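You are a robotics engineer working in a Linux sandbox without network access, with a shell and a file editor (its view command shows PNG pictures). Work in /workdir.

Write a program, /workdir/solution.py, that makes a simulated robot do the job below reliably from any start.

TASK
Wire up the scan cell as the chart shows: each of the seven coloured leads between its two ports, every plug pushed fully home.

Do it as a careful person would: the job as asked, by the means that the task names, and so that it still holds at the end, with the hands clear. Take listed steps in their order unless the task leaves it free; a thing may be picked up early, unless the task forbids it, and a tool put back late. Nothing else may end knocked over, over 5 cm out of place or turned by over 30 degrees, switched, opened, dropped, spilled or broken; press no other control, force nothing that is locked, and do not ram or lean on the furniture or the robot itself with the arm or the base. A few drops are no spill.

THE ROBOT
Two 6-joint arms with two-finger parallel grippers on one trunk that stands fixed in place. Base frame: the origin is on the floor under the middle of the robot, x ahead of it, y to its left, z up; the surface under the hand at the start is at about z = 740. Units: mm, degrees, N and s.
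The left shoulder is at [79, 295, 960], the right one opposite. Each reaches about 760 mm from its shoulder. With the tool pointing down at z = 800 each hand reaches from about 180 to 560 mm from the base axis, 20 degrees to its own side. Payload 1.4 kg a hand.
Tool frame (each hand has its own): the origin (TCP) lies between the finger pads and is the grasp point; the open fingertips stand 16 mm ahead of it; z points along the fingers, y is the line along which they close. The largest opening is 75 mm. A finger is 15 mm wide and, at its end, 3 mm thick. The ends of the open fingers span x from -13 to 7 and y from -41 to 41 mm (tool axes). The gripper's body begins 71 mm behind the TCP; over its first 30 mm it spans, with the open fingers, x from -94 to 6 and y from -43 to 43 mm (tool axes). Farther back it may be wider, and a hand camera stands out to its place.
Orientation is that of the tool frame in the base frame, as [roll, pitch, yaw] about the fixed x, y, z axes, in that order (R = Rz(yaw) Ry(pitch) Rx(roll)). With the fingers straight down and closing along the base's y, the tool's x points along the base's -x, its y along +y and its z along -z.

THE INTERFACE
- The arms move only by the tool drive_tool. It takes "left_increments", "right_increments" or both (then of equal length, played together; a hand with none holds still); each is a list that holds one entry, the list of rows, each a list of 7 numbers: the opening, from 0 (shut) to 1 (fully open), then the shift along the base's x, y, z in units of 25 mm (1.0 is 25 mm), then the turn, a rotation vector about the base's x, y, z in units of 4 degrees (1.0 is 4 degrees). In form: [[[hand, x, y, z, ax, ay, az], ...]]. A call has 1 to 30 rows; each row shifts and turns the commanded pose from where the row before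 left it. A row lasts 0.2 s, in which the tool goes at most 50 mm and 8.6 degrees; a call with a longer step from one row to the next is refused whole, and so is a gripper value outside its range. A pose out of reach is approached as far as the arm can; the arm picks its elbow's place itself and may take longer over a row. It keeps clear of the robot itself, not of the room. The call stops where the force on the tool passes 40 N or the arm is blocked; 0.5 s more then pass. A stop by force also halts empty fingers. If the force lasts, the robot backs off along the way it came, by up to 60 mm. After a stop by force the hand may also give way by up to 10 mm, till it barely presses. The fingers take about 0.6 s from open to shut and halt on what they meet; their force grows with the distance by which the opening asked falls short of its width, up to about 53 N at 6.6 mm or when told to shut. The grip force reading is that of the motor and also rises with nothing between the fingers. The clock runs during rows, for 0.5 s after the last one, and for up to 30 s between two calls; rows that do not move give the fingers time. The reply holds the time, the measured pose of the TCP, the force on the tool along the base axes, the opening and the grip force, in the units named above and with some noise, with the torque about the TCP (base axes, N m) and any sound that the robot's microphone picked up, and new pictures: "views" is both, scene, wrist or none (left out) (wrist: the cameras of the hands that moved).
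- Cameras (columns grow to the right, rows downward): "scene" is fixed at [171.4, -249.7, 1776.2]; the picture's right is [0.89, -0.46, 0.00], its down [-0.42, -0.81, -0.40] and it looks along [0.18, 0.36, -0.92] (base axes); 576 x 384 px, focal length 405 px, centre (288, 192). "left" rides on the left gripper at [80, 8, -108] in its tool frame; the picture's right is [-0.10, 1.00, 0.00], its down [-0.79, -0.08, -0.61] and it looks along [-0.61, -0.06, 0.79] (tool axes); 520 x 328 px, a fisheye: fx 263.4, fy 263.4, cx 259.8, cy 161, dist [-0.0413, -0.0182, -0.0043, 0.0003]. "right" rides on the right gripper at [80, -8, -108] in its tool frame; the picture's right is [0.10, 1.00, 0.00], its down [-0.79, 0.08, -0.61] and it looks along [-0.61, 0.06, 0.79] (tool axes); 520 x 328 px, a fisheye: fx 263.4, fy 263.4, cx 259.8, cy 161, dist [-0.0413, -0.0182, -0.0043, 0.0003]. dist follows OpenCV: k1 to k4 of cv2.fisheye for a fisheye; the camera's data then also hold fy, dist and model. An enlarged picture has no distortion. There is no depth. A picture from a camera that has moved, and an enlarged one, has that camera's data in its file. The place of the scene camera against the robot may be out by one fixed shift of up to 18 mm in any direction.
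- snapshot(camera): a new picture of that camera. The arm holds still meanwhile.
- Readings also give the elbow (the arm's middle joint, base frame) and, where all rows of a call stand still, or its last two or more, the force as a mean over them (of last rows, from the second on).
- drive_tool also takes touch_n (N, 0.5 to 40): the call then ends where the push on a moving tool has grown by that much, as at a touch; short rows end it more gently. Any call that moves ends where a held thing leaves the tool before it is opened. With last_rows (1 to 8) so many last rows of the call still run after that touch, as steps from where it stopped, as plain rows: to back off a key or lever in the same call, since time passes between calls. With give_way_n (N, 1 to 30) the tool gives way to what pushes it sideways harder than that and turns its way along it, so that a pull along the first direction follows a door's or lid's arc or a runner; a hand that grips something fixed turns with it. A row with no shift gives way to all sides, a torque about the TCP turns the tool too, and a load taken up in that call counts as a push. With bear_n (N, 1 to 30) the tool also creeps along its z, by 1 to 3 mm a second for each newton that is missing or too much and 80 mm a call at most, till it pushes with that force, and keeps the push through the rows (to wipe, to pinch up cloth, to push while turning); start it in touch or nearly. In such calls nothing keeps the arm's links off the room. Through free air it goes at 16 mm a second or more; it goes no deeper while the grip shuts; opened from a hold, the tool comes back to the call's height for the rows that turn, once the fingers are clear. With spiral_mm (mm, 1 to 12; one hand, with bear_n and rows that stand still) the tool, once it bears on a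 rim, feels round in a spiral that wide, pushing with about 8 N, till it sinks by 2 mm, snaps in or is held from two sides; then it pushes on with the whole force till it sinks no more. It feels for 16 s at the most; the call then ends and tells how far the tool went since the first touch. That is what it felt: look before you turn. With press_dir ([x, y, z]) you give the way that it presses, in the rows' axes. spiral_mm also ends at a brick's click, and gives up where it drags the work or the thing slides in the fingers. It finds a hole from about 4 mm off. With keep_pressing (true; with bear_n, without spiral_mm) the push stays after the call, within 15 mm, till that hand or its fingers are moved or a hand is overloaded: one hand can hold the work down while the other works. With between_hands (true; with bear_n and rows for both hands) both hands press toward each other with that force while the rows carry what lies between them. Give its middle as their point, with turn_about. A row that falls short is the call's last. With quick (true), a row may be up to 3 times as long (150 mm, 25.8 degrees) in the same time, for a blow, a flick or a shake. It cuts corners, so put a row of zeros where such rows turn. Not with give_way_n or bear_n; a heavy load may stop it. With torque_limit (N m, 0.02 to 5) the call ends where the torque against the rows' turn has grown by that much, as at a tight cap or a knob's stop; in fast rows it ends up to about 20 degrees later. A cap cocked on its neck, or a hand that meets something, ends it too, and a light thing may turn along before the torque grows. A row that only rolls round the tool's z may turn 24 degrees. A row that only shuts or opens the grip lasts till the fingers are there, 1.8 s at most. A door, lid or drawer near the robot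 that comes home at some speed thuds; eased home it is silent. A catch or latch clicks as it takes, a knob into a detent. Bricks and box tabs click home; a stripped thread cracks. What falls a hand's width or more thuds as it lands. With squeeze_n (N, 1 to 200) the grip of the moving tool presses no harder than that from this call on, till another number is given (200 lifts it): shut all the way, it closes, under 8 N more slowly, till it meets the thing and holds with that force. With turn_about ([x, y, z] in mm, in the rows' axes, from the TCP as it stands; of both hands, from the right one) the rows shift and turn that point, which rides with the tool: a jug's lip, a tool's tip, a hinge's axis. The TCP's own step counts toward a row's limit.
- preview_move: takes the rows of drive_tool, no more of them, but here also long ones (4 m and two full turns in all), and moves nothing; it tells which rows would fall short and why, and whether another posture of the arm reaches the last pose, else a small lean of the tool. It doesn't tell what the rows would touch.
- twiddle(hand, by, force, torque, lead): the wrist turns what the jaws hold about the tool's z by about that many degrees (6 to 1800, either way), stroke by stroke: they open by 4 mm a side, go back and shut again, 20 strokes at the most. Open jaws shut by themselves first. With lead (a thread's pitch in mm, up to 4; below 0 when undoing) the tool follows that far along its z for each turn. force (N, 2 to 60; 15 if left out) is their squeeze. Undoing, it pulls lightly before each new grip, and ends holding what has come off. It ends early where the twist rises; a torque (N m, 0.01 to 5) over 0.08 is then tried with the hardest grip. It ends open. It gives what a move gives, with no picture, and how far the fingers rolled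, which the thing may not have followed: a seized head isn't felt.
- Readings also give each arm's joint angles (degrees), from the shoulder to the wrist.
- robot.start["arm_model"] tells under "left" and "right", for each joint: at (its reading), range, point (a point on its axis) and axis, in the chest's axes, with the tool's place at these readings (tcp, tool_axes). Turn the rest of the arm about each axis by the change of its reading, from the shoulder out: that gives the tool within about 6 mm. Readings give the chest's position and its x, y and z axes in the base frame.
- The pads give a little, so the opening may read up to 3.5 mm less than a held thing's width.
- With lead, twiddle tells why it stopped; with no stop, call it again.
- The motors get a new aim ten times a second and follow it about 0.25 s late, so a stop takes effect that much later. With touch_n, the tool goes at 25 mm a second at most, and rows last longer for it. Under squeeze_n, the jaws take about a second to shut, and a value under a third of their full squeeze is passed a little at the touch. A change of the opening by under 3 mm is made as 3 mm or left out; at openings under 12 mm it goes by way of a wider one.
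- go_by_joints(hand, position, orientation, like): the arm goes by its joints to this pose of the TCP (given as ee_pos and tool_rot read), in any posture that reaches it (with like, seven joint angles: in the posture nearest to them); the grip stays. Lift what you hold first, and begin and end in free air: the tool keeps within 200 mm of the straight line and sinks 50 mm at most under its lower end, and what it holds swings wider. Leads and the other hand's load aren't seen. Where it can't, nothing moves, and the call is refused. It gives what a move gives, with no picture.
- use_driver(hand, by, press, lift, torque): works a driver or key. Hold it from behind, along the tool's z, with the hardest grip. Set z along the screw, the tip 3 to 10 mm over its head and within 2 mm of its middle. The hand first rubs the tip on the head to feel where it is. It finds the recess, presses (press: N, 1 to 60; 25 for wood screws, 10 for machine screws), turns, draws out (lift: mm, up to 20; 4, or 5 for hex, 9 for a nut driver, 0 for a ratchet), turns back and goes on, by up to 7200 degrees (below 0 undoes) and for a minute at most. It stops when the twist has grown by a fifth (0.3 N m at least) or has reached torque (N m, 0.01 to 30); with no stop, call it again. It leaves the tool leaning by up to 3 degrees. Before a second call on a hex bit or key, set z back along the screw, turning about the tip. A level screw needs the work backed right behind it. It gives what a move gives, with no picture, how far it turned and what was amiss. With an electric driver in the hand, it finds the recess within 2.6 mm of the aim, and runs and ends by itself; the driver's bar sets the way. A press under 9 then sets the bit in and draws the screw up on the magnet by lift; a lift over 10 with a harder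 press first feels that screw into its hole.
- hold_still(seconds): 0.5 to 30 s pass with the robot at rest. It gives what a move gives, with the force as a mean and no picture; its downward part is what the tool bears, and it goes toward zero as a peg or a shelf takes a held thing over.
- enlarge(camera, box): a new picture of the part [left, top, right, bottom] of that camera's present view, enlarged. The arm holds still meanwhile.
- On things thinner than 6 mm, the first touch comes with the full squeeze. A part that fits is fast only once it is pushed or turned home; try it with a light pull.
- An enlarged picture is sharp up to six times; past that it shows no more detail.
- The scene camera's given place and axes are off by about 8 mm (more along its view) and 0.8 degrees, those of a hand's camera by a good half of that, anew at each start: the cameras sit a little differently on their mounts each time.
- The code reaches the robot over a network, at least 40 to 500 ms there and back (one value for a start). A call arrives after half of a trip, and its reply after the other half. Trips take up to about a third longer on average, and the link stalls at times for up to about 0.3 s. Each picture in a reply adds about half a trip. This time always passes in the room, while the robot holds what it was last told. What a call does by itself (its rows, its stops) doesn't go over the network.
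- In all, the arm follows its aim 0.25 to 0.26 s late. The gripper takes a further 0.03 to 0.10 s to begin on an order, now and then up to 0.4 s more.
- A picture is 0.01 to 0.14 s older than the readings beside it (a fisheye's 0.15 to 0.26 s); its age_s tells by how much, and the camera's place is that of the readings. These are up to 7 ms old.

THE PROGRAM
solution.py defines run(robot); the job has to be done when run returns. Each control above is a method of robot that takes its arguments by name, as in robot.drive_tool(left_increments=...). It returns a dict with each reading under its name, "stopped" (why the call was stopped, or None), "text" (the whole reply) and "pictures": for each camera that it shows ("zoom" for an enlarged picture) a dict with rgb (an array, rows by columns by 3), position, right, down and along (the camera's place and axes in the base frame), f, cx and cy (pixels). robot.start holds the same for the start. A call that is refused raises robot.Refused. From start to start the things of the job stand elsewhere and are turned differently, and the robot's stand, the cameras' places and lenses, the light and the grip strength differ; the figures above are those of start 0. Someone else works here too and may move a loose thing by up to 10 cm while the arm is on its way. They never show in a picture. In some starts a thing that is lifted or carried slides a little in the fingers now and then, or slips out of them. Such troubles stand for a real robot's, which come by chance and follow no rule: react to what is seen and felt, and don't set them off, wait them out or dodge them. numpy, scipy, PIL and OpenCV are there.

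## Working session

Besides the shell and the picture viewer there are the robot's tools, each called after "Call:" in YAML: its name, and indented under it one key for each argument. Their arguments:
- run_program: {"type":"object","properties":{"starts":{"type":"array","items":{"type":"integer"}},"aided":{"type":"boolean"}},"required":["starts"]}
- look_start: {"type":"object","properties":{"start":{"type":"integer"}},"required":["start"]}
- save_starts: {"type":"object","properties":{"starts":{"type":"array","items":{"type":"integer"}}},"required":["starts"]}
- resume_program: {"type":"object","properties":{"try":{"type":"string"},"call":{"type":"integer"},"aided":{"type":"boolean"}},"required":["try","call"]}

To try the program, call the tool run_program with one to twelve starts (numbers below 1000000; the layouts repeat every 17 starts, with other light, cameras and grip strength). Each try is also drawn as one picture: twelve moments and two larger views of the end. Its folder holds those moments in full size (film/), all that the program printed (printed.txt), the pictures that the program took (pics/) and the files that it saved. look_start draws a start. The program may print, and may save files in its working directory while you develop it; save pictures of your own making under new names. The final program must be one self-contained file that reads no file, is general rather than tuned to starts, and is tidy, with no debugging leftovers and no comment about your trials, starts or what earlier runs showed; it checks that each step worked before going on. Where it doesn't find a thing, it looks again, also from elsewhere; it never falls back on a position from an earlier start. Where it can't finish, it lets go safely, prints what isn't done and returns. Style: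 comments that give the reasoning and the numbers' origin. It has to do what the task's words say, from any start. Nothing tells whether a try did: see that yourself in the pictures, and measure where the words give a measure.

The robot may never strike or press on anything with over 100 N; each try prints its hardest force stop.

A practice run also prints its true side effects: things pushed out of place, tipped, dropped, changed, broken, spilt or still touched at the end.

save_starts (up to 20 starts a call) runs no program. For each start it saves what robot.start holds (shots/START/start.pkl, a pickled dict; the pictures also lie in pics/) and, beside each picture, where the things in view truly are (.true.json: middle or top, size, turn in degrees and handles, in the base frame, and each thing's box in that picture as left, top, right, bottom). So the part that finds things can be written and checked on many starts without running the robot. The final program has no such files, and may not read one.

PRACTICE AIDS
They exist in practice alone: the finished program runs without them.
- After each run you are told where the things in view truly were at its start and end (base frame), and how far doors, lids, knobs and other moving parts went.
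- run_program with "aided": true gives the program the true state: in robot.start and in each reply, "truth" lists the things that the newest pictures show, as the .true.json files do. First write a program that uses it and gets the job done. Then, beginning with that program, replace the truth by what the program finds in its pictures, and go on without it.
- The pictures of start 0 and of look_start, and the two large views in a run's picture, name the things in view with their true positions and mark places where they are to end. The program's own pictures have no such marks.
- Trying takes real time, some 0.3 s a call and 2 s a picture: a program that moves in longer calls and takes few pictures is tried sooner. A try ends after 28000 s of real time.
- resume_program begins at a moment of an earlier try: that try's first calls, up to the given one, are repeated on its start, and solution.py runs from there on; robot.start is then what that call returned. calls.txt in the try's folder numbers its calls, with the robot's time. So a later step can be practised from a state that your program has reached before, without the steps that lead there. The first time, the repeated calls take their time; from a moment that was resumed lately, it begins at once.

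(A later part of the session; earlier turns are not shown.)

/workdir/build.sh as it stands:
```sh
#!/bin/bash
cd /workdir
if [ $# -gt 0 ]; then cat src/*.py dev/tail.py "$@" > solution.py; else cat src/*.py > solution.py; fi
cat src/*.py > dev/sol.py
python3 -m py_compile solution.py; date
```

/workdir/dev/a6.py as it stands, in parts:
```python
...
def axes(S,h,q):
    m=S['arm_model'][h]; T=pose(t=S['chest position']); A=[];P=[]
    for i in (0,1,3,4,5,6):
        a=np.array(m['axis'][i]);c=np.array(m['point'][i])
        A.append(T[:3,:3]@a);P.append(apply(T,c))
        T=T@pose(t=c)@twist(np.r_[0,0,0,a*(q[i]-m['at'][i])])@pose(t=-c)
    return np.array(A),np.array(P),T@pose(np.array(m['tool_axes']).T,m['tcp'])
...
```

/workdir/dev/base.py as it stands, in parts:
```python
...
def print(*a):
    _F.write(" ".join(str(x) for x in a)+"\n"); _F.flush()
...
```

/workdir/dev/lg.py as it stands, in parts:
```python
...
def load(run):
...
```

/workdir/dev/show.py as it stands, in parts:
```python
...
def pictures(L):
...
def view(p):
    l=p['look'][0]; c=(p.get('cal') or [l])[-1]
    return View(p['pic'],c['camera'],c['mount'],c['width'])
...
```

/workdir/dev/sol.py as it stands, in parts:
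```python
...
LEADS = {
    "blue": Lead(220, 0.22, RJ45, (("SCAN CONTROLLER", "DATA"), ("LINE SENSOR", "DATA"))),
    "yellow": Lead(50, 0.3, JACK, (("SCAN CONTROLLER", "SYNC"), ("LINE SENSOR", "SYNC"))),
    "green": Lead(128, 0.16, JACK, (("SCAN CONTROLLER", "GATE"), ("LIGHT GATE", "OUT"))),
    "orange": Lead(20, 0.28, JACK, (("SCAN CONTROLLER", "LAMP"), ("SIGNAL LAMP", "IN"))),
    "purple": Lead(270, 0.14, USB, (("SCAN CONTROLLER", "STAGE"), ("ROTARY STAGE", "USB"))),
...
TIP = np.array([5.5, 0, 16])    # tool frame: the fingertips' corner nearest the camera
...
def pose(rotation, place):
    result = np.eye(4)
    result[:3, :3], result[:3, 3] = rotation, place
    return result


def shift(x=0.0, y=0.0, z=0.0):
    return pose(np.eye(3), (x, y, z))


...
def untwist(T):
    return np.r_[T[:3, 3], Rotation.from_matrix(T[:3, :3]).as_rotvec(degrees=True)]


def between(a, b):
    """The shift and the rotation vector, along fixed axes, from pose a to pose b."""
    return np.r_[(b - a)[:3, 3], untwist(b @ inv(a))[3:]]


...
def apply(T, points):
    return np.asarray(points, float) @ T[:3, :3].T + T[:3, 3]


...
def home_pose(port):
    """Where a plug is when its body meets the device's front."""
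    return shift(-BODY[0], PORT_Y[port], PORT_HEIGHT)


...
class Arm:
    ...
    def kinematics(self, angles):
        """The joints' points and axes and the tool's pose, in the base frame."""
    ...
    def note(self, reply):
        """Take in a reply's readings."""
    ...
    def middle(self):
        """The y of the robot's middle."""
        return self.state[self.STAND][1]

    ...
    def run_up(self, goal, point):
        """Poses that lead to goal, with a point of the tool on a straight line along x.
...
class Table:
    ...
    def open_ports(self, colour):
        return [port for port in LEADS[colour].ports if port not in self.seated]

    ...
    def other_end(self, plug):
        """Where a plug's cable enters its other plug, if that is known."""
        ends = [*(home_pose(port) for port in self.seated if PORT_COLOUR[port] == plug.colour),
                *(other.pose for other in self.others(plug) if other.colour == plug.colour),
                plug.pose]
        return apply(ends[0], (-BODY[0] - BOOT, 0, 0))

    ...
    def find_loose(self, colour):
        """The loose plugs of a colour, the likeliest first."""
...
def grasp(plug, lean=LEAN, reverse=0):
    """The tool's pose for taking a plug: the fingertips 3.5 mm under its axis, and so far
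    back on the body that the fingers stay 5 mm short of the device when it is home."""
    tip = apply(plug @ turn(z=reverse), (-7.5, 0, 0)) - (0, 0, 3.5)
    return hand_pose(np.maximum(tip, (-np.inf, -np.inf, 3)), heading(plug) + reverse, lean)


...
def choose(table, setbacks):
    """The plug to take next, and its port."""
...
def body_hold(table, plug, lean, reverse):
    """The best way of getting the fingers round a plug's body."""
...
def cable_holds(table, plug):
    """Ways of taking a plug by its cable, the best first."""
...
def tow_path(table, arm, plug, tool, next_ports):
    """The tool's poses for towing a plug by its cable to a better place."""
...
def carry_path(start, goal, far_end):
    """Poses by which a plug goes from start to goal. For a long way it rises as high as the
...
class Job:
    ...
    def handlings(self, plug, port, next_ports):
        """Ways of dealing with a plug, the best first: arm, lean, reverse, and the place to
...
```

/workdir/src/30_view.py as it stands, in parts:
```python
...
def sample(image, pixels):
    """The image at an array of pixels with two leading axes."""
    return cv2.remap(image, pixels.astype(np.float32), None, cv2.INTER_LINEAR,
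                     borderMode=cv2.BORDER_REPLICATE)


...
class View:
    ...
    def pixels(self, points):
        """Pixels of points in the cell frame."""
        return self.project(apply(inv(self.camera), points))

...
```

```bash
cd /workdir && cat src/50_job.py dev/tail.py dev/none.py dev/brief.sh dev/lg.py dev/show.py dev/top.py
```

```text
# ------------------------------------------------------------------ the job

CLOSE_UP = (160, 20, 360, 220)   # the part of a hand's picture round its fingertips
SPARE_OPENING = 26               # 5 mm to spare on each side of a plug
FLEX = 0.33                      # mm by which the readings run ahead for each newton of push


class Job:
    def __init__(self, robot):
        self.arms = [Arm(robot, "left"), Arm(robot, "right")]
        self.table = Table()
        self.setbacks = Counter()   # for each colour, steps that failed
        self.detours = Counter()    # for each port, plugs moved out of its way
        self.held = None            # pose of the plug in the working hand, in its tool frame

    def calibrate(self, arm):
        """Find the camera's mount over bare table, then the row of devices."""
        for steps, sight in ((((-250, 230, 100, 5), (-230, 330, 80, 5), (-250, 120, 80, 5)),
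                              arm.sight_fingers),
                             (((-150, 170, 130, 20), (-180, 60, 150, 20), (-170, 280, 150, 20)),
                              lambda: (arm.sight_row(arm.look((60, 20, 460, 240)), 150, 70)
                                       and arm.sight_row(arm.look(CLOSE_UP))))):
            before = arm.state, arm.spread
            for x, y, z, lean in steps:
                arm.move(hand_pose((x, y * arm.sign, z), 0, lean), rest=3)
                if sight():
                    break
                arm.state, arm.spread = before
            else:
                return False
        arm.opening = SPARE_OPENING
        self.park(arm)
        return True

    def park(self, arm, x=-285, y=265, z=300):
        """Go up to where the camera overlooks the table and the other arm has room."""
        goal = hand_pose((x, y * arm.sign - 40, z), 0, 14)
        for _ in range(3):
            rise = max(0, 80 - arm.tip()[2])
            arm.move(shift(z=0.2 * rise) @ arm.tool(), shift(z=rise) @ arm.tool(), goal,
                     step=45, rest=2)
            if norm(between(arm.tool(), goal)) < 25:
                break

    # ---- taking a plug and laying it down

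    def inspect(self, arm, plug, yaw):
        """Look at a plug from close by, with the fingers higher than anything else. Gives
        it as it is found, if it is still there."""
        frame = shift(*plug.pose[:2, 3]) @ turn(z=yaw)
        hover = frame @ hand_pose((-25, 0, 70), 0, LEAN)
        arm.opening = SPARE_OPENING
        if not arm.move(shift(z=45) @ hover, hover, step=45, rest=2):
            return None
        view = arm.look((160, 0, 360, 200))
        self.table.sight(arm, view)
        guesses = [plug.pose @ turn(z=angle) for angle in (0, -12, 12, 180)]
        near = fit_plug(view, plug.colour, guesses, variances(10, 10, 2, 6, 4, 10), 12)
        if near.score < 0.35:
            return None
        # Only views from several sides tell whether it rests on the table or on a cable.
        for other in self.table.views:
            again = fit_plug(other, plug.colour, [near.pose],
                             near.spread + variances(0.6, 0.6, 0.6, 0.3, 0.3, 0.3))
            if again.score > 0.5:
                near = again
        self.table.views.append(view)
        lying = flat(near.pose) @ shift(z=BODY[2])
        log("   inspect", near.score, untwist(inv(lying) @ near.pose)[2:5])
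        if (np.abs(untwist(inv(lying) @ near.pose)[2:5]) < (1.3, 8, 4)).all():
            return fit_plug(view, plug.colour, [lying], variances(3, 3, 0.1, 0.3, 0.3, 3))
        return near

    def close_on(self, arm, hold):
        """Bring the fingers down and shut them. Their place is corrected on the way, as it
        takes only 5 mm to set them down on the plug."""
        ahead = -unit(hold.tool[:3, 0] * (1, 1, 0))
        landing = shift(*hold.landing * ahead) @ hold.tool
        arm.opening = hold.opening
        legs = [(20, shift(z=55) @ landing, shift(z=30) @ landing, shift(z=19) @ landing)]
        if hold.landing:
            legs.append((6, shift(z=4) @ landing))
        for step, *goals in legs + [(6, shift(z=1) @ hold.tool)]:
            if not arm.move(*goals, step=step):
                return False
            log("   leg", between(goals[-1], arm.tool()), arm.force)
        for _ in range(3):
            miss = arm.tip() - apply(hold.tool, TIP)
            if abs(miss @ ahead) < 2.5 and -1.5 < miss[2] < 1.5:
                break
            if miss[2] > 6:   # the fingers stand on something
                return False
            arm.move(shift(*-0.8 * miss) @ arm.tool(), step=4)
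            log("   fix", between(hold.tool, arm.tool()), arm.force)
        arm.grip(0)
        return True

    def pick(self, arm, plug, hold):
        """Take a plug by its body and draw it out from under whatever lies on its nose."""
        if not (self.close_on(arm, hold) and 13.5 < arm.width < 16.5):
            arm.grip(hold.opening)
            return False
        # Shutting centres the plug between the pads and squares it to them.
        tool = arm.tool()
        seen = inv(tool) @ plug.pose
        along, across = unit(seen[:3, 0] * (1, 0, 1)), np.array([0, np.sign(seen[1, 1]), 0])
        self.held = pose(np.c_[along, across, np.cross(along, across)], seen[:3, 3] * (1, 0, 1))
        back = -flat(plug.pose)[:3, 0]
        return arm.move(shift(*12 * back + (0, 0, 5)) @ tool, shift(*30 * back + (0, 0, 10)) @ tool,
                        shift(*35 * back + (0, 0, 55)) @ tool, step=15, rest=1)

    def carry(self, arm, plug, goal, rest):
        path = carry_path(arm.tool() @ self.held, goal, self.table.other_end(plug))
        tools = [T @ inv(self.held) for T in path]
        return arm.move(*filter(arm.reaches, tools[:-1]), tools[-1], rest=rest) and arm.width > 10

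    def put_down(self, arm, place):
        tool = place @ inv(self.held)
        if arm.move(shift(z=12) @ tool, step=15):
            arm.move(shift(z=1) @ tool, step=5)
        arm.grip(SPARE_OPENING)
        self.held = None

    def tow(self, plug, next_ports):
        """Draw a plug that the fingers can't get at into the open, by its cable."""
        arms = sorted(self.arms, key=lambda arm: (arm.tip()[2] > 200,
                                                  arm.sign * (arm.middle() - plug.pose[1, 3])))
        for hold in cable_holds(self.table, plug)[:20]:
            for arm in arms:
                path = (hold.trouble < 30 and can_take(arm, hold.tool)
                        and tow_path(self.table, arm, plug, hold.tool, next_ports))
                if not path:
                    continue
                log("TOW", arm.side, hold.trouble, apply(hold.tool, TIP), apply(path[-1], TIP))
                if arm is not arms[0]:
                    self.park(arms[0])
                done = (arm.move(shift(z=75) @ hold.tool) and self.close_on(arm, hold)
                        and 1 < arm.width < 11 and arm.move(*path, step=15))
                log("   towed", done, arm.width)
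                arm.grip(hold.opening)
                return done
        return False

    # ---- plugging in

    def check_held(self, arm, colour):
        """Look at the plug in the hand, against the bright table: in front of a device its
        far end is lost in the shade. Tells whether it is there."""
        view = arm.look(CLOSE_UP)
        expected = arm.tool() @ self.held
        plug = fit_plug(view, colour, [expected], variances(1, 0.7, 0.7, 1, 1.5, 1), aloft=True)
        if plug.score < 0.75:   # it may have slid or tipped in the fingers
            slid = fit_plug(view, colour, [expected @ turn(y=pitch) for pitch in (0, -10, 10)],
                            variances(6, 1, 3, 1, 5, 1), 12, aloft=True)
            if slid.score > plug.score + 0.1:
                plug = slid
        log("   held", plug.score, untwist(inv(expected) @ plug.pose))
        if plug.score < 0.35:
            return False
        self.held = inv(arm.tool()) @ plug.pose
        self.table.sight(arm, view, plug.pose)
        return True

    def approach(self, arm, goal, nose, *detour, rest):
        poses = arm.run_up(goal @ inv(self.held), apply(self.held, nose))
        return arm.move(*detour, *poses, step=25, rest=rest)

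    def line_up(self, arm, colour, touch, nose, *detour):
        """Stop just short of the port and take a bearing there, which shows how far off such
        an approach ends. At the pose touch the nose would just enter."""
        for _ in range(3):
            if not self.approach(arm, touch @ shift(-6), nose, *detour, rest=2) or arm.width < 10:
                return False
            view = arm.look(CLOSE_UP)
            fit_plug(view, colour, [arm.tool() @ self.held], variances(1, 0.7, 0.7, 1, 0.5, 1))
            seen = self.table.sight(arm, view, arm.tool() @ self.held)
            miss = apply(inv(touch) @ arm.tool() @ self.held, nose) - nose
            log("   dry", miss, untwist(inv(touch) @ arm.tool() @ self.held)[3:])
            if seen and miss[0] < -1.5 and norm(miss[1:]) < 5:
                return True
            detour = ()
        return False

    def press(self, arm, touch, nose, boldly):
        """Slide the plug in and push it home. Tells whether it snapped in."""
        snaps = arm.snaps
        free = self.approach(arm, touch @ shift(1.5), nose, rest=0)
        log("   entry", apply(inv(touch) @ arm.tool() @ self.held, nose) - nose, arm.force)
        mouth = shift(-1.5) @ arm.aim
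        home = shift(nose[0] - BODY[0]) @ mouth
        # A light push takes the nose in by 4 mm or more, unless it has missed.
        free = free and arm.send([(shift(5.5) @ mouth, 7)], 2, 1)
        depth = apply(inv(touch) @ arm.tool() @ self.held, nose)[0] - nose[0] - FLEX * arm.push
        log("   depth", depth, apply(inv(touch) @ arm.tool() @ self.held, nose)[1:], arm.force)
        for force in (21, 28):
            if free and arm.snaps == snaps and depth > (1 if boldly else 3):
                # Held for long, a firm push would count as a blocked arm.
                arm.send([(home, 8), (home, force), (home, force), (home, 0)], 2, 0)
                log("   pushed", apply(inv(touch) @ arm.tool() @ self.held, nose) - nose, arm.force)
                if apply(inv(touch) @ arm.tool() @ self.held, nose)[0] - nose[0] < 5:
                    break
        if arm.snaps > snaps:
            if arm.push:
                arm.send([(arm.aim, 0)], 2, 0)
            return True
        arm.send([(mouth, 0), (shift(-16) @ mouth, 0)], 5, 0)
        return False

    def insert(self, arm, plug, port):
        home = home_pose(port)
        length = LEADS[plug.colour].connector.nose
        touch, nose = home @ shift(-length), np.array([BODY[0] + length, 0, 0])
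        if not (self.carry(arm, plug, shift(-110, 0, 27) @ home, 2)
                and self.check_held(arm, plug.colour)):
            return False
        detour = [shift(-22, 0, 20) @ touch @ inv(self.held)]   # over the neighbours' cables
        # The camera looks along the plug, so height is what it judges least well.
        for rise in (0, 0, -1.5, 1.5):
            aim = shift(z=rise) @ touch
            if not self.line_up(arm, plug.colour, aim, nose, *detour):
                return False
            if self.press(arm, aim, nose, rise != 0):
                self.table.seated.add(port)
                self.table.sight(arm, arm.look(CLOSE_UP))
                log("   SEATED", untwist(inv(home) @ arm.tool() @ self.held))
                arm.grip(SPARE_OPENING)
                self.held = None
                return True
            log("   MISSED")
            detour = []
        return False

    # ---- one step after the other

    def handlings(self, plug, port, next_ports):
        """Ways of dealing with a plug, the best first: arm, lean, reverse, and the place to
        lay it down at, or None to plug it in."""
        side = (PORT_Y[port] if port else plug.pose[1, 3]) - self.arms[0].middle()
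        arms = sorted(self.arms, key=lambda arm: -arm.sign * side)
        for arm in arms:
            if port and can_insert(arm, port) and can_take(arm, grasp(plug.pose)):
                yield arm, LEAN, 0, None
        for lean, reverse in ((LEAN, 0), (10, 0), (LEAN, 180), (10, 180)):
            tool = grasp(plug.pose, lean, reverse)
            for arm in arms:
                if can_take(arm, tool):
                    place = staging_place(self.table, self.arms, arm, plug, inv(tool) @ plug.pose,
                                          port, next_ports)
                    if place is not None:
                        yield arm, lean, reverse, place

    def advance(self, plug, port, next_ports):
        """Plug a plug in, or else bring it to where that can be done; with no port, just
        out of the way. Tells whether it worked."""
        for arm, lean, reverse, place in self.handlings(plug, port, next_ports):
            tool = grasp(plug.pose, lean, reverse)
            if self.table.clearance(apply(tool, hand_surface(22))) > 2:
                break
        else:
            return self.tow(plug, next_ports)
        log("DIRECT" if place is None else "RELAY", arm.side, lean, reverse, place is None or untwist(place))
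        found = self.inspect(arm, plug, heading(plug.pose) + reverse)
        if found is None:
            return False
        hold = body_hold(self.table, found, lean, reverse)
        log("   hold", hold.opening, hold.landing, hold.trouble, between(grasp(found.pose, lean, reverse), hold.tool)[:3])
        if hold.trouble > 12 or abs(heading(inv(plug.pose) @ found.pose)) > 30:
            return self.tow(found, next_ports)
        if not self.pick(arm, found, hold):
            return False
        self.check_held(arm, plug.colour)
        if place is None:
            return self.insert(arm, found, port)
        if not self.carry(arm, found, place @ shift(-15, 0, 45), 0):
            return False
        self.put_down(arm, place)
        return True

    def withdraw(self):
        """Lay down whatever a hand still holds, and park it."""
        for arm in self.arms:
            if arm.opening == 0 and arm.width > 10 and self.held is not None:
                plug = arm.tool() @ self.held
                place = shift(min(plug[0, 3], -120), plug[1, 3], BODY[2]) @ turn(z=heading(plug))
                arm.move(shift(z=45) @ place @ inv(self.held), step=20)
                self.put_down(arm, place)
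            arm.opening = max(arm.opening, 16)
            if arm.tip()[2] < 280 or abs(arm.tip()[1] + 40) < 240 or arm.tip()[0] > -260:
                self.park(arm)
        self.held = None

    def step(self):
        plug, port = choose(self.table, self.setbacks)
        next_ports = self.table.open_ports(plug.colour)
        log("CHOSE", plug.colour, untwist(plug.pose), port)
        colour = plug.colour
        # Clear the way first: under a plugged-in cable a plug is hard to get at.
        for other in self.table.others(plug):
            if covering(port, other.pose[:3, 3]) > 0.6 and self.detours[port] < 3:
                self.detours[port] += 1
                plug, port = other, None
                log("CLEAR", plug.colour, untwist(plug.pose))
                break
        if not self.advance(plug, port, next_ports):
            log("FAILED")
            self.setbacks[colour] += 1
        self.withdraw()

    def work(self):
        if not all(self.calibrate(arm) for arm in self.arms):
            return
        for _ in range(ROUNDS):
            self.table.views = []
            self.table.survey(self.arms)
            if len(self.table.seated) == len(PORT_Y) or not self.table.loose:
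                return
            self.step()


ROUNDS = 24


def run(robot):
    job = Job(robot)
    job.work()
    for port in PORT_Y:
        if port not in job.table.seated:
            print("Not done: no", PORT_COLOUR[port], "plug in", *port)

# ======== dev tail
import pickle as _pk, time as _time, traceback as _tb
cv2.setNumThreads(1)
_F=open('out.txt','w'); _N=[0]
def log(*a):
    with np.printoptions(precision=1,suppress=True,linewidth=200,floatmode='fixed'):
        _F.write('%d '%_N[0]+' '.join('%.2f'%x if isinstance(x,(float,np.floating)) else str(x) for x in a)+'\n'); _F.flush()
_LF=open('log.pkl','wb')
def _small(r):
    r=dict(r); r['pictures']={k:{kk:vv for kk,vv in v.items() if kk!='rgb'} for k,v in (r.get('pictures') or {}).items()}; return r
class _Rec:
    def __init__(s,r): s._r=r; s.start=r.start; s.Refused=r.Refused; _pk.dump(('start',{},_small(r.start)),_LF)
    def __getattr__(s,n):
        def f(**kw):
            r=getattr(s._r,n)(**kw); _N[0]+=1; _pk.dump((n,kw,_small(r)),_LF); _LF.flush()
            ex=[l for l in r['text'].split('\n') if not l.startswith(('left_','right_','left j','right j','chest','time_s','taken','stops so far')) and 'times; it' not in l]
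            if ex: log('   !',' | '.join(ex)[:230])
            return r
        return f
_refine=View.refine
def _r(self,*a):
    f=_refine(self,*a); self.fits=getattr(self,'fits',[])+[f]; return f
View.refine=_r
_learn=Arm.learn
def _l(self,view,image,shape,*a):
    t0=self.tool(); m0=self.mount(); view.fits=[]; ok=_learn(self,view,image,shape,*a); f=max(view.fits,key=lambda f:f.match)
    if shape is row_shape: log('     row',self.side,ok,f.match,f.seen,'tip moved',self.tip()-apply(t0,TIP),untwist(self.tool()@inv(t0))[3:])
    else: log('   fingers',self.side,ok,f.match,f.seen,self.state[self.MOUNT])
    _pk.dump(('cal',view.n,dict(side=self.side,camera=view.camera,mount=self.mount(),width=self.width,ok=ok,row=shape is row_shape,angles=self.angles,read=self.read,tool=self.tool(),state=self.state,fit=tuple(f))),_LF)
    return ok
Arm.learn=_l
_look=Arm.look
def _lk(self,box):
    v=_look(self,box); v.n=_N[0]
    _pk.dump(('look',_N[0],dict(side=self.side,camera=v.camera,mount=self.mount(),width=self.width)),_LF); return v
Arm.look=_lk
_fp=fit_plug
def fit_plug(view,colour,guesses,doubt,*a,**k):
    p=_fp(view,colour,guesses,doubt,*a,**k)
    _pk.dump(('plug',view.n,dict(colour=colour,guesses=guesses if len(guesses)<20 else guesses[:1],doubt=doubt,a=a,T=p.pose,match=p.score,camera=view.camera)),_LF)
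    if len(guesses)<20: log('     plug',view.n,colour,p.score,untwist(p.pose),'vs guess',untwist(inv(guesses[0])@p.pose))
    return p
def _wrap(cls,name,after):
    old=getattr(cls,name)
    def new(self,*a,**k):
        r=old(self,*a,**k); after(self,r,*a,**k); return r
    setattr(cls,name,new)
def _sv(j,r,arms,*a):
    log('SURVEY',len(j.seated),' '.join('%s(%.0f,%.0f,%.0f;%.0f)'%(p.colour[:3],*p.pose[:2,3],heading(p.pose),10*p.score) for p in j.loose))
    _pk.dump(('note',_N[0],dict(seated=set(j.seated),loose=[tuple(p) for p in j.loose],views=[v.n for v in j.views],states=[(a.state,a.spread) for a in arms])),_LF)
_wrap(Table,'survey',_sv)
_wrap(Job,'pick',lambda j,r,arm,*a: log('   pick',r,arm.width))
_JOB=[]
_wrap(Job,'__init__',lambda j,r,*a: _JOB.append(j))
_wrap(Arm,'send',lambda a,r,*x: _pk.dump(('note',_N[0],dict(side=a.side,tool=a.tool(),held=_JOB[0].held)),_LF))
_run=run
def run(robot):
    try: _run(_Rec(robot))
    except Exception: log(_tb.format_exc()); print('CRASH')
    log('cpu',_time.process_time())
#!/bin/bash
# brief log
grep -v "      row\|      plug\|fingers\|SURVEY" /workdir/runs/$1/out.txt | sed "s/SCAN CONTROLLER/C/; s/; the commanded pose is now the measured one//; s/(the readings are from after the stop)//; s/the force on the tool passed its limit/force/; s/  */ /g; s/\[ /[/g; s/'//g; s/stopped in row/stop/" | grep -v "way_in \[-\?0.0 -\?0.0 -\?0.0\] \[-\?0.0 -\?0.0 -\?0.0\]" | cut -c1-${2:-130} | awk '/CHOSE/{printf "\n"} {printf "%s | ",$0}'; echo
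import pickle,sys,numpy as np
sys.path.insert(0,'/workdir/dev')
np.set_printoptions(precision=2,suppress=True,linewidth=200)
def load(run):
    import glob
    p=glob.glob('/workdir/runs/%s*/log.pkl'%run) if '_' not in run else ['/workdir/runs/%s/log.pkl'%run]
    f=open(p[0],'rb'); out=[]
    while True:
        try: out.append(pickle.load(f))
        except (EOFError,pickle.UnpicklingError): break
    import os,cv2
    files=sorted(glob.glob(os.path.dirname(p[0])+'/pics/*zoom.png'),key=lambda f:int(os.path.basename(f).split('_')[0])); k=0
    class Lazy(dict):
        def __missing__(s,key):
            if key!='rgb': raise KeyError(key)
            return cv2.imread(s['file'])[...,::-1].copy()
    for r in out:
        if r[0]=='enlarge':
            if k<len(files): r[2]['pictures']['zoom']=Lazy(r[2]['pictures']['zoom'],file=files[k])
            k+=1
    return out
# show.py run cols scale n1 n2 ... : pictures by call number (as in out.txt), upright; prefix o = with overlays
from lg import *
from sol import *
from mont import mont
def pictures(L):
    n=0; P={}
    for r in L:
        if r[0] in('start','look','cal','plug','note'):
            if r[0]!='start' and r[1] in P: P[r[1]].setdefault(r[0],[]).append(r[2])
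            continue
        n+=1
        if r[2].get('pictures'): P[n]=dict(pic=list(r[2]['pictures'].values())[0])
    return P
def view(p):
    l=p['look'][0]; c=(p.get('cal') or [l])[-1]
    return View(p['pic'],c['camera'],c['mount'],c['width'])
def overlay(p,up=1):
    v=view(p); im=cv2.resize(np.uint8(255*(p['pic']['rgb'][...,::-1]/255)**0.7),None,fx=up,fy=up,interpolation=cv2.INTER_CUBIC)
    def dots(px,c):
        for u,w in np.round((px+0.5)*up-0.5).astype(int): im[w,u]=c
    if 'cal' in p and not p['cal'][0]['row']:
        v.free[3:-3,3:-3]=1; dots(v.draw(open_fingers_shape,inv(p['cal'][-1]['mount']))[1],(0,255,0))
    elif 'cal' in p: dots(v.draw(row_shape,inv(v.camera))[1],(0,255,0))
    for g in p.get('plug',[]): dots(v.draw(plug_shape,inv(g['camera'])@g['T'])[1],(255,255,0) if g['match']>.6 else (255,0,255))
    return im
if __name__=='__main__':
    P=pictures(load(sys.argv[1])); ims=[]; names=[]
    for a in sys.argv[4:]:
        o=a[0]=='o'; a=a.lstrip('o')
        ns=[n for n in P if int(a.split('-')[0])<=n<=int(a.split('-')[-1])]
        for n in ns:
            p=P[n]; names.append(n)
            ims.append((overlay(p) if o else np.uint8(255*(p['pic']['rgb'][...,::-1]/255)**0.7))[::-1,::-1].copy())
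    mont(ims,int(sys.argv[2]),'/workdir/tmp/a.png',float(sys.argv[3]),names)
# top.py cols scale run[:k,k,..] ... : top-down picture of surveys (k = index of the survey; a-b ranges)
from show import *
def ortho(P,note,s=0.5):
    xs=np.arange(30,-370,-1/s); ys=np.arange(480,-560,-1/s); pts=grid(xs,ys,4).reshape(len(xs),len(ys),3)
    out=np.zeros((len(xs),len(ys),3),np.uint8); best=np.full(out.shape[:2],1e9)
    for n in note['views']:
        v=view(P[n]); px=v.pixels(pts); d=np.where(sample(v.free,px)>0,norm(pts-v.camera[:3,3],axis=2),2e9)
        im=np.uint8(255*np.clip(sample(v.rgb,px)/np.percentile(v.grey,90)*.9,0,1)**.7)[...,::-1]; m=d<best; out[m]=im[m]; best[m]=d[m]
    for p in note['loose']:
        a,b=[(int((480-q[1])*s),int((30-q[0])*s)) for q in apply(p[1],[(0,0,0),(32,0,0)])]; cv2.line(out,a,b,(255,0,255),1,cv2.LINE_AA)
    for port,y in PORT_Y.items():
        c=dict(blue=(255,80,0),yellow=(0,230,230),green=(0,180,0),orange=(0,128,255),purple=(200,0,160),red=(0,0,255),black=(0,0,0))[PORT_COLOUR[port]]
        cv2.circle(out,(int((480-y)*s),6),5,(255,255,255),-1); cv2.circle(out,(int((480-y)*s),6),4,c,-1 if port in note['seated'] else 2)
    return out
if __name__=='__main__':
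    ims=[];names=[]
    for a in sys.argv[3:]:
        run,_,ks=a.partition(':'); L=load(run); P=pictures(L); notes=[r for r in L if r[0]=='note' and 'views' in r[2]]
        ks=[j for k in (ks or '0').split(',') for j in ([len(notes)-1] if k=='e' else range(int(k.split('-')[0]),int(k.split('-')[-1])+1))]
        for k in ks:
            if k<len(notes): ims.append(ortho(P,notes[k][2],float(sys.argv[2]))); names.append('%s:%d@%d'%(run[9:],k,notes[k][1]))
    for im,n in zip(ims,names): cv2.putText(im,n,(2,im.shape[0]-4),0,.45,(255,0,255),1); im[-1]=255; im[:,-1]=255
    mont(ims,int(sys.argv[1]),'/workdir/tmp/a.png',1,['']*len(ims))
```

```bash
cd /workdir && ls runs | tail -15 && python3 - <<'E'
import re
p='src/30_view.py'; s=open(p).read()
s=s.replace('''    """The image at an array of pixels with two leading axes."""
    return cv2.remap''','''    """The image at an array of pixels with two leading axes."""
    if not pixels.size:
        return np.zeros(pixels.shape[:2])
    return cv2.remap''')
open(p,'w').write(s)
E
bash build.sh dev/none.py; python3 -m pyflakes dev/sol.py; cat > dev/s1.py <<'E'
from show import *
import time,sol
sol.log=print
class R:
    def __init__(s,st): s.start=st
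for run in sys.argv[1:]:
    L=load(run); P=pictures(L); note=[r for r in L if r[0]=='note' and 'views' in r[2]][0][2]
    job=Job(R(L[0][2])); t=job.table
    for a in job.arms:
        c=[r[2] for r in L if r[0]=='cal' and r[2]['side']==a.side and r[1] in note['views']][-1]
        a.state=c['state']; a.angles=c['angles']; a.read=c['read']; a.points,a.axes,_=a.kinematics(a.angles)
    t.views=[view(P[n]) for n in note['views']]
    t0=time.time()
    t.loose=[p for c in LEADS for p in t.find_loose(c)[:2]]
    print(run,'found',len(t.loose),time.time()-t0)
    plug,port=choose(t,job.setbacks); print('choose',plug.colour,port,untwist(plug.pose))
    for p in t.loose:
        t0=time.time(); h=body_hold(t,p,30,0); t1=time.time()
        port=t.open_ports(p.colour)[0]
        hs=next(job.handlings(p,port,t.open_ports(p.colour)),None); t2=time.time()
        ch=cable_holds(t,p); t3=time.time()
        arm=job.arms[int(p.pose[1,3]<job.arms[0].middle())]
        tp=tow_path(t,arm,p,ch[0].tool,[]); t4=time.time()
        print(p.colour[:3],untwist(p.pose)[[0,1,5]],'hold',h.opening,h.landing,'%.1f'%h.trouble,'|',hs and (hs[0].side[0],hs[1],hs[2],hs[3] is None or hs[3][:2,3]),'| cable %.1f'%ch[0].trouble,tp and apply(tp[-1],TIP)-apply(ch[0].tool,TIP),np.diff([t0,t1,t2,t3,t4]))
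    arm=job.arms[0]; g=grasp(home_pose(('LIGHT GATE','OUT')))
    for T in arm.run_up(g,(0,0,30)): print(between(g,T))
    for T in carry_path(plug.pose,shift(-110,0,27)@home_pose(port),t.other_end(plug)): print(untwist(T))
E
cd dev && python3 s1.py 012_start1
```

```text
011_start0
011_start109
011_start113
012_start1
012_start10
012_start12
012_start13
012_start14
012_start15
012_start2
012_start3
012_start5
012_start6
012_start8
012_start9
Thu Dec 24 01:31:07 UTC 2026
012_start1 found 14 1.8213319778442383
choose black ('POWER SUPPLY', 'B') [ -61.3  -286.17    6.46    0.84    0.09   -5.42]
blu [-80.38 188.07 -14.06] hold 32 0 0.5 | ('l', 30, 0, True) | cable 1.1 [-80.   0.   6.] [0.03 0.   0.07 0.08]
blu [-90.45 147.42 -13.87] hold 32 0 0.5 | ('l', 30, 0, True) | cable 11.0 [-100.    0.    6.] [0.03 0.   0.06 0.08]
yel [-108.55 -137.27   16.92] hold 32 16 2.1 | ('l', 30, 0, True) | cable 10.0 [-80.   0.   6.] [0.03 0.   0.06 0.08]
yel [ -99.17 -178.49   14.15] hold 32 0 0.5 | ('r', 30, 0, array([-170., -180.])) | cable 0.8 [-60.  -0.   6.] [0.03 0.16 0.07 0.08]
gre [-93.69 244.38 -16.88] hold 32 16 2.4 | ('l', 30, 0, True) | cable 17.7 [-100.    0.    6.] [0.03 0.   0.07 0.08]
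gre [-81.27 284.36 -16.99] hold 32 24 2.9 | ('l', 30, 0, True) | cable 42.5 [-100.    0.    6.] [0.03 0.   0.07 0.08]
ora [-68.8   88.83  11.35] hold 32 16 2.4 | ('l', 30, 0, True) | cable 1.1 [-120.    0.    6.] [0.03 0.   0.07 0.08]
ora [-59.89  48.86  14.52] hold 32 16 2.1 | ('l', 30, 0, True) | cable 2.3 [-120.   -0.    6.] [0.03 0.   0.07 0.08]
pur [ -57.32 -350.84    3.91] hold 32 8 1.3 | ('r', 30, 0, True) | cable 17.0 [-40.   0.   6.] [0.03 0.01 0.07 0.08]
pur [ -55.28 -392.69    3.67] hold 32 16 2.7 | ('r', 30, 0, True) | cable 65.5 [-40.   0.   6.] [0.03 0.01 0.07 0.08]
red [-130.55   12.57   14.69] hold 32 24 6.0 | ('r', 30, 0, True) | cable 1.4 [-60. -20.   6.] [0.03 0.   0.07 0.08]
red [-119.95  -28.13   15.16] hold 32 8 1.3 | ('r', 30, 0, True) | cable 0.8 [-60.   0.   6.] [0.03 0.   0.07 0.08]
bla [ -62.12 -244.05   -3.9 ] hold 32 16 2.1 | ('r', 30, 0, True) | cable 9.3 [-40.   0.   6.] [0.03 0.   0.07 0.08]
bla [ -61.3  -286.17   -5.42] hold 32 0 0.5 | ('r', 30, 0, True) | cable 1.1 [-80.   0.   6.] [0.03 0.   0.06 0.08]
[-9.4   1.46  1.1  -1.75 -3.21 -2.46]
[-9.4   1.46  1.1  -1.75 -3.21 -2.46]
[-5.65  0.87  0.67 -1.05 -1.93 -1.48]
[-2.83  0.43  0.34 -0.53 -0.96 -0.74]
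[-1.42  0.22  0.17 -0.26 -0.48 -0.37]
[-0.66  0.1   0.08 -0.12 -0.22 -0.17]
[ 0.  0.  0.  0. -0.  0.]
[ -61.3  -286.17   65.      0.42    0.05   -2.71]
[ -93.15 -301.08   65.      0.      0.     -0.  ]
[-118.63 -313.02   65.      0.      0.     -0.  ]
[-125. -316.   65.    0.    0.   -0.]
[-125.  -316.    58.5    0.     0.     0. ]
python3.13: No module named pyflakes
```

Call:
run_program:
  starts: [0,1,2,3]
  aided: true

```text
start 0: the program ran to its end; ended at 677 s after 440 calls; force stops 1, the hardest at 42 N; side effects: none; picture: runs/013_start0/film.png
truly, at the start (base frame, mm): blue lead middle [329.0, 308.0, 743.0]; blue plug middle [461.0, 301.0, 746.0], turned -102.0 degrees; blue plug middle [452.0, 260.0, 746.0], turned -102.0 degrees; yellow lead middle [336.0, -82.0, 743.0]; yellow plug middle [454.0, -31.0, 746.0], turned -69.0 degrees; yellow plug middle [469.0, -71.0, 746.0], turned -69.0 degrees; green lead middle [384.0, 469.0, 743.0]; green plug middle [514.0, 445.0, 746.0], turned -110.0 degrees; green plug middle [500.0, 406.0, 746.0], turned -110.0 degrees; orange lead middle [348.0, 130.0, 743.0]; orange plug middle [478.0, 149.0, 746.0], turned -91.0 degrees; orange plug middle [478.0, 107.0, 746.0], turned -91.0 degrees; purple lead middle [264.0, -240.0, 742.0]; purple plug middle [394.0, -247.0, 746.0], turned -102.0 degrees; purple plug middle [385.0, -288.0, 746.0], turned -102.0 degrees; red lead middle [353.0, -3.0, 743.0]
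truly, at the end (base frame, mm): blue lead middle [433.0, 314.0, 753.0]; blue plug middle [544.0, 426.0, 772.0], turned -90.0 degrees; blue plug middle [545.0, 195.0, 772.0], turned -90.0 degrees; yellow lead middle [448.0, 269.0, 755.0]; yellow plug middle [545.0, 384.0, 772.0], turned -90.0 degrees; yellow plug middle [545.0, 155.0, 772.0], turned -91.0 degrees; green lead middle [306.0, 335.0, 744.0]; green plug middle [436.0, 286.0, 748.0], turned -106.0 degrees; green plug middle [417.0, 378.0, 747.0], turned -60.0 degrees; orange lead middle [216.0, 309.0, 740.0]; orange plug middle [298.0, 211.0, 747.0], turned -152.0 degrees; orange plug middle [316.0, 228.0, 746.0], turned -121.0 degrees; purple lead middle [264.0, -243.0, 742.0]; purple plug middle [391.0, -259.0, 746.0], turned -104.0 degrees; purple plug middle [385.0, -288.0, 746.0], turned -102.0 degrees; red lead middle [441.0, -152.0, 753.0]
Not done: no green plug in LIGHT GATE OUT
Not done: no green plug in SCAN CONTROLLER GATE
Not done: no orange plug in SCAN CONTROLLER LAMP
Not done: no purple plug in SCAN CONTROLLER STAGE
Not done: no orange plug in SIGNAL LAMP IN
Not done: no purple plug in ROTARY STAGE USB

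start 1: the program ran to its end; ended at 870 s after 519 calls; force stops 1, the hardest at 40 N; side effects: none; picture: runs/013_start1/film.png
truly, at the start (base frame, mm): blue lead middle [347.0, 294.0, 743.0]; blue plug middle [479.0, 283.0, 746.0], turned -104.0 degrees; blue plug middle [469.0, 242.0, 746.0], turned -104.0 degrees; yellow lead middle [330.0, -98.0, 744.0]; yellow plug middle [451.0, -41.0, 746.0], turned -73.0 degrees; yellow plug middle [460.0, -83.0, 746.0], turned -77.0 degrees; green lead middle [347.0, 397.0, 743.0]; green plug middle [479.0, 378.0, 746.0], turned -107.0 degrees; green plug middle [466.0, 338.0, 746.0], turned -107.0 degrees; orange lead middle [367.0, 136.0, 743.0]; orange plug middle [490.0, 185.0, 746.0], turned -77.0 degrees; orange plug middle [499.0, 144.0, 746.0], turned -77.0 degrees; purple lead middle [373.0, -283.0, 743.0]; purple plug middle [500.0, -255.0, 746.0], turned -87.0 degrees; purple plug middle [502.0, -297.0, 746.0], turned -87.0 degrees; red lead middle [308.0, 55.0, 743.0]
truly, at the end (base frame, mm): blue lead middle [428.0, 292.0, 759.0]; blue plug middle [543.0, 424.0, 772.0], turned -86.0 degrees; blue plug middle [543.0, 195.0, 773.0], turned -90.0 degrees; yellow lead middle [262.0, 107.0, 746.0]; yellow plug middle [320.0, -20.0, 747.0], turned -150.0 degrees; yellow plug middle [400.0, 132.0, 747.0], turned -85.0 degrees; green lead middle [437.0, 207.0, 764.0]; green plug middle [545.0, 290.0, 772.0], turned -90.0 degrees; green plug middle [544.0, 115.0, 772.0], turned -90.0 degrees; orange lead middle [272.0, 82.0, 743.0]; orange plug middle [397.0, 156.0, 746.0], turned -67.0 degrees; orange plug middle [390.0, -9.0, 746.0], turned -119.0 degrees; purple lead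 middle [399.0, -131.0, 757.0]; purple plug middle [377.0, 15.0, 754.0], turned -34.0 degrees; purple plug middle [542.0, -179.0, 772.0], turned -91.0 degrees; red lead middle [476.0, -156.0, 765.0]
Not done: no yellow plug in LINE SENSOR SYNC
Not done: no yellow plug in SCAN CONTROLLER SYNC
Not done: no orange plug in SCAN CONTROLLER LAMP
Not done: no purple plug in SCAN CONTROLLER STAGE
Not done: no orange plug in SIGNAL LAMP IN

start 2: the program ran to its end; ended at 846 s after 546 calls; force stops 3, the hardest at 48 N; side effects: none; picture: runs/013_start2/film.png
truly, at the start (base frame, mm): blue lead middle [376.0, 196.0, 743.0]; blue plug middle [488.0, 266.0, 746.0], turned -67.0 degrees; blue plug middle [505.0, 227.0, 746.0], turned -67.0 degrees; yellow lead middle [331.0, -77.0, 743.0]; yellow plug middle [459.0, -42.0, 746.0], turned -84.0 degrees; yellow plug middle [463.0, -84.0, 746.0], turned -84.0 degrees; green lead middle [346.0, 452.0, 743.0]; green plug middle [477.0, 429.0, 746.0], turned -109.0 degrees; green plug middle [463.0, 389.0, 746.0], turned -109.0 degrees; orange lead middle [375.0, 140.0, 745.0]; orange plug middle [511.0, 165.0, 746.0], turned -86.0 degrees; orange plug middle [496.0, 140.0, 746.0], turned -75.0 degrees; purple lead middle [294.0, -294.0, 743.0]; purple plug middle [419.0, -260.0, 746.0], turned -84.0 degrees; purple plug middle [424.0, -302.0, 746.0], turned -84.0 degrees; red lead middle [381.0, 105.0, 746.0]
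truly, at the end (base frame, mm): blue lead middle [430.0, 311.0, 752.0]; blue plug middle [544.0, 426.0, 772.0], turned -90.0 degrees; blue plug middle [544.0, 195.0, 772.0], turned -90.0 degrees; yellow lead middle [447.0, 270.0, 757.0]; yellow plug middle [545.0, 384.0, 772.0], turned -90.0 degrees; yellow plug middle [545.0, 155.0, 772.0], turned -90.0 degrees; green lead middle [447.0, 162.0, 761.0]; green plug middle [545.0, 290.0, 772.0], turned -89.0 degrees; green plug middle [544.0, 115.0, 772.0], turned -90.0 degrees; orange lead middle [333.0, -176.0, 749.0]; orange plug middle [355.0, -69.0, 746.0], turned -44.0 degrees; orange plug middle [444.0, -90.0, 751.0], turned 99.0 degrees; purple lead middle [429.0, -92.0, 756.0]; purple plug middle [542.0, 33.0, 772.0], turned -86.0 degrees; purple plug middle [542.0, -179.0, 772.0], turned -90.0 degrees; red lead middle [341.0, -203.0, 749.0]
Not done: no orange plug in SCAN CONTROLLER LAMP
Not done: no red plug in SCAN CONTROLLER POWER
Not done: no orange plug in SIGNAL LAMP IN
Not done: no red plug in POWER SUPPLY A

start 3: the program ran to its end; ended at 668 s after 402 calls; force stops 1, the hardest at 40 N; side effects: none; picture: runs/013_start3/film.png
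truly, at the start (base frame, mm): blue lead middle [374.0, 143.0, 743.0]; blue plug middle [471.0, 233.0, 746.0], turned -56.0 degrees; blue plug middle [494.0, 198.0, 746.0], turned -57.0 degrees; yellow lead middle [356.0, -42.0, 743.0]; yellow plug middle [478.0, -101.0, 746.0], turned -126.0 degrees; yellow plug middle [449.0, -132.0, 746.0], turned -119.0 degrees; green lead middle [317.0, 315.0, 743.0]; green plug middle [448.0, 338.0, 746.0], turned -89.0 degrees; green plug middle [449.0, 296.0, 746.0], turned -89.0 degrees; orange lead middle [301.0, 84.0, 744.0]; orange plug middle [428.0, 111.0, 747.0], turned -88.0 degrees; orange plug middle [434.0, 69.0, 746.0], turned -88.0 degrees; purple lead middle [294.0, -296.0, 743.0]; purple plug middle [424.0, -333.0, 746.0], turned -110.0 degrees; purple plug middle [397.0, -363.0, 746.0], turned -108.0 degrees; red lead middle [342.0, -17.0, 745.0]
truly, at the end (base frame, mm): blue lead middle [428.0, 246.0, 756.0]; blue plug middle [543.0, 375.0, 772.0], turned -87.0 degrees; blue plug middle [544.0, 146.0, 772.0], turned -93.0 degrees; yellow lead middle [469.0, -8.0, 757.0]; yellow plug middle [325.0, -72.0, 754.0], turned 98.0 degrees; yellow plug middle [545.0, 105.0, 772.0], turned -90.0 degrees; green lead middle [440.0, 162.0, 757.0]; green plug middle [545.0, 240.0, 772.0], turned -90.0 degrees; green plug middle [545.0, 65.0, 772.0], turned -91.0 degrees; orange lead middle [423.0, -67.0, 754.0]; orange plug middle [540.0, 24.0, 772.0], turned -88.0 degrees; orange plug middle [545.0, -145.0, 772.0], turned -90.0 degrees; purple lead middle [282.0, -315.0, 743.0]; purple plug middle [412.0, -329.0, 747.0], turned -111.0 degrees; purple plug middle [399.0, -366.0, 746.0], turned -99.0 degrees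; red lead middle [345.0, -86.0, 747.0]
Not done: no yellow plug in LINE SENSOR SYNC
Not done: no purple plug in SCAN CONTROLLER STAGE
Not done: no red plug in SCAN CONTROLLER POWER
Not done: no purple plug in ROTARY STAGE USB
Not done: no red plug in POWER SUPPLY A
```

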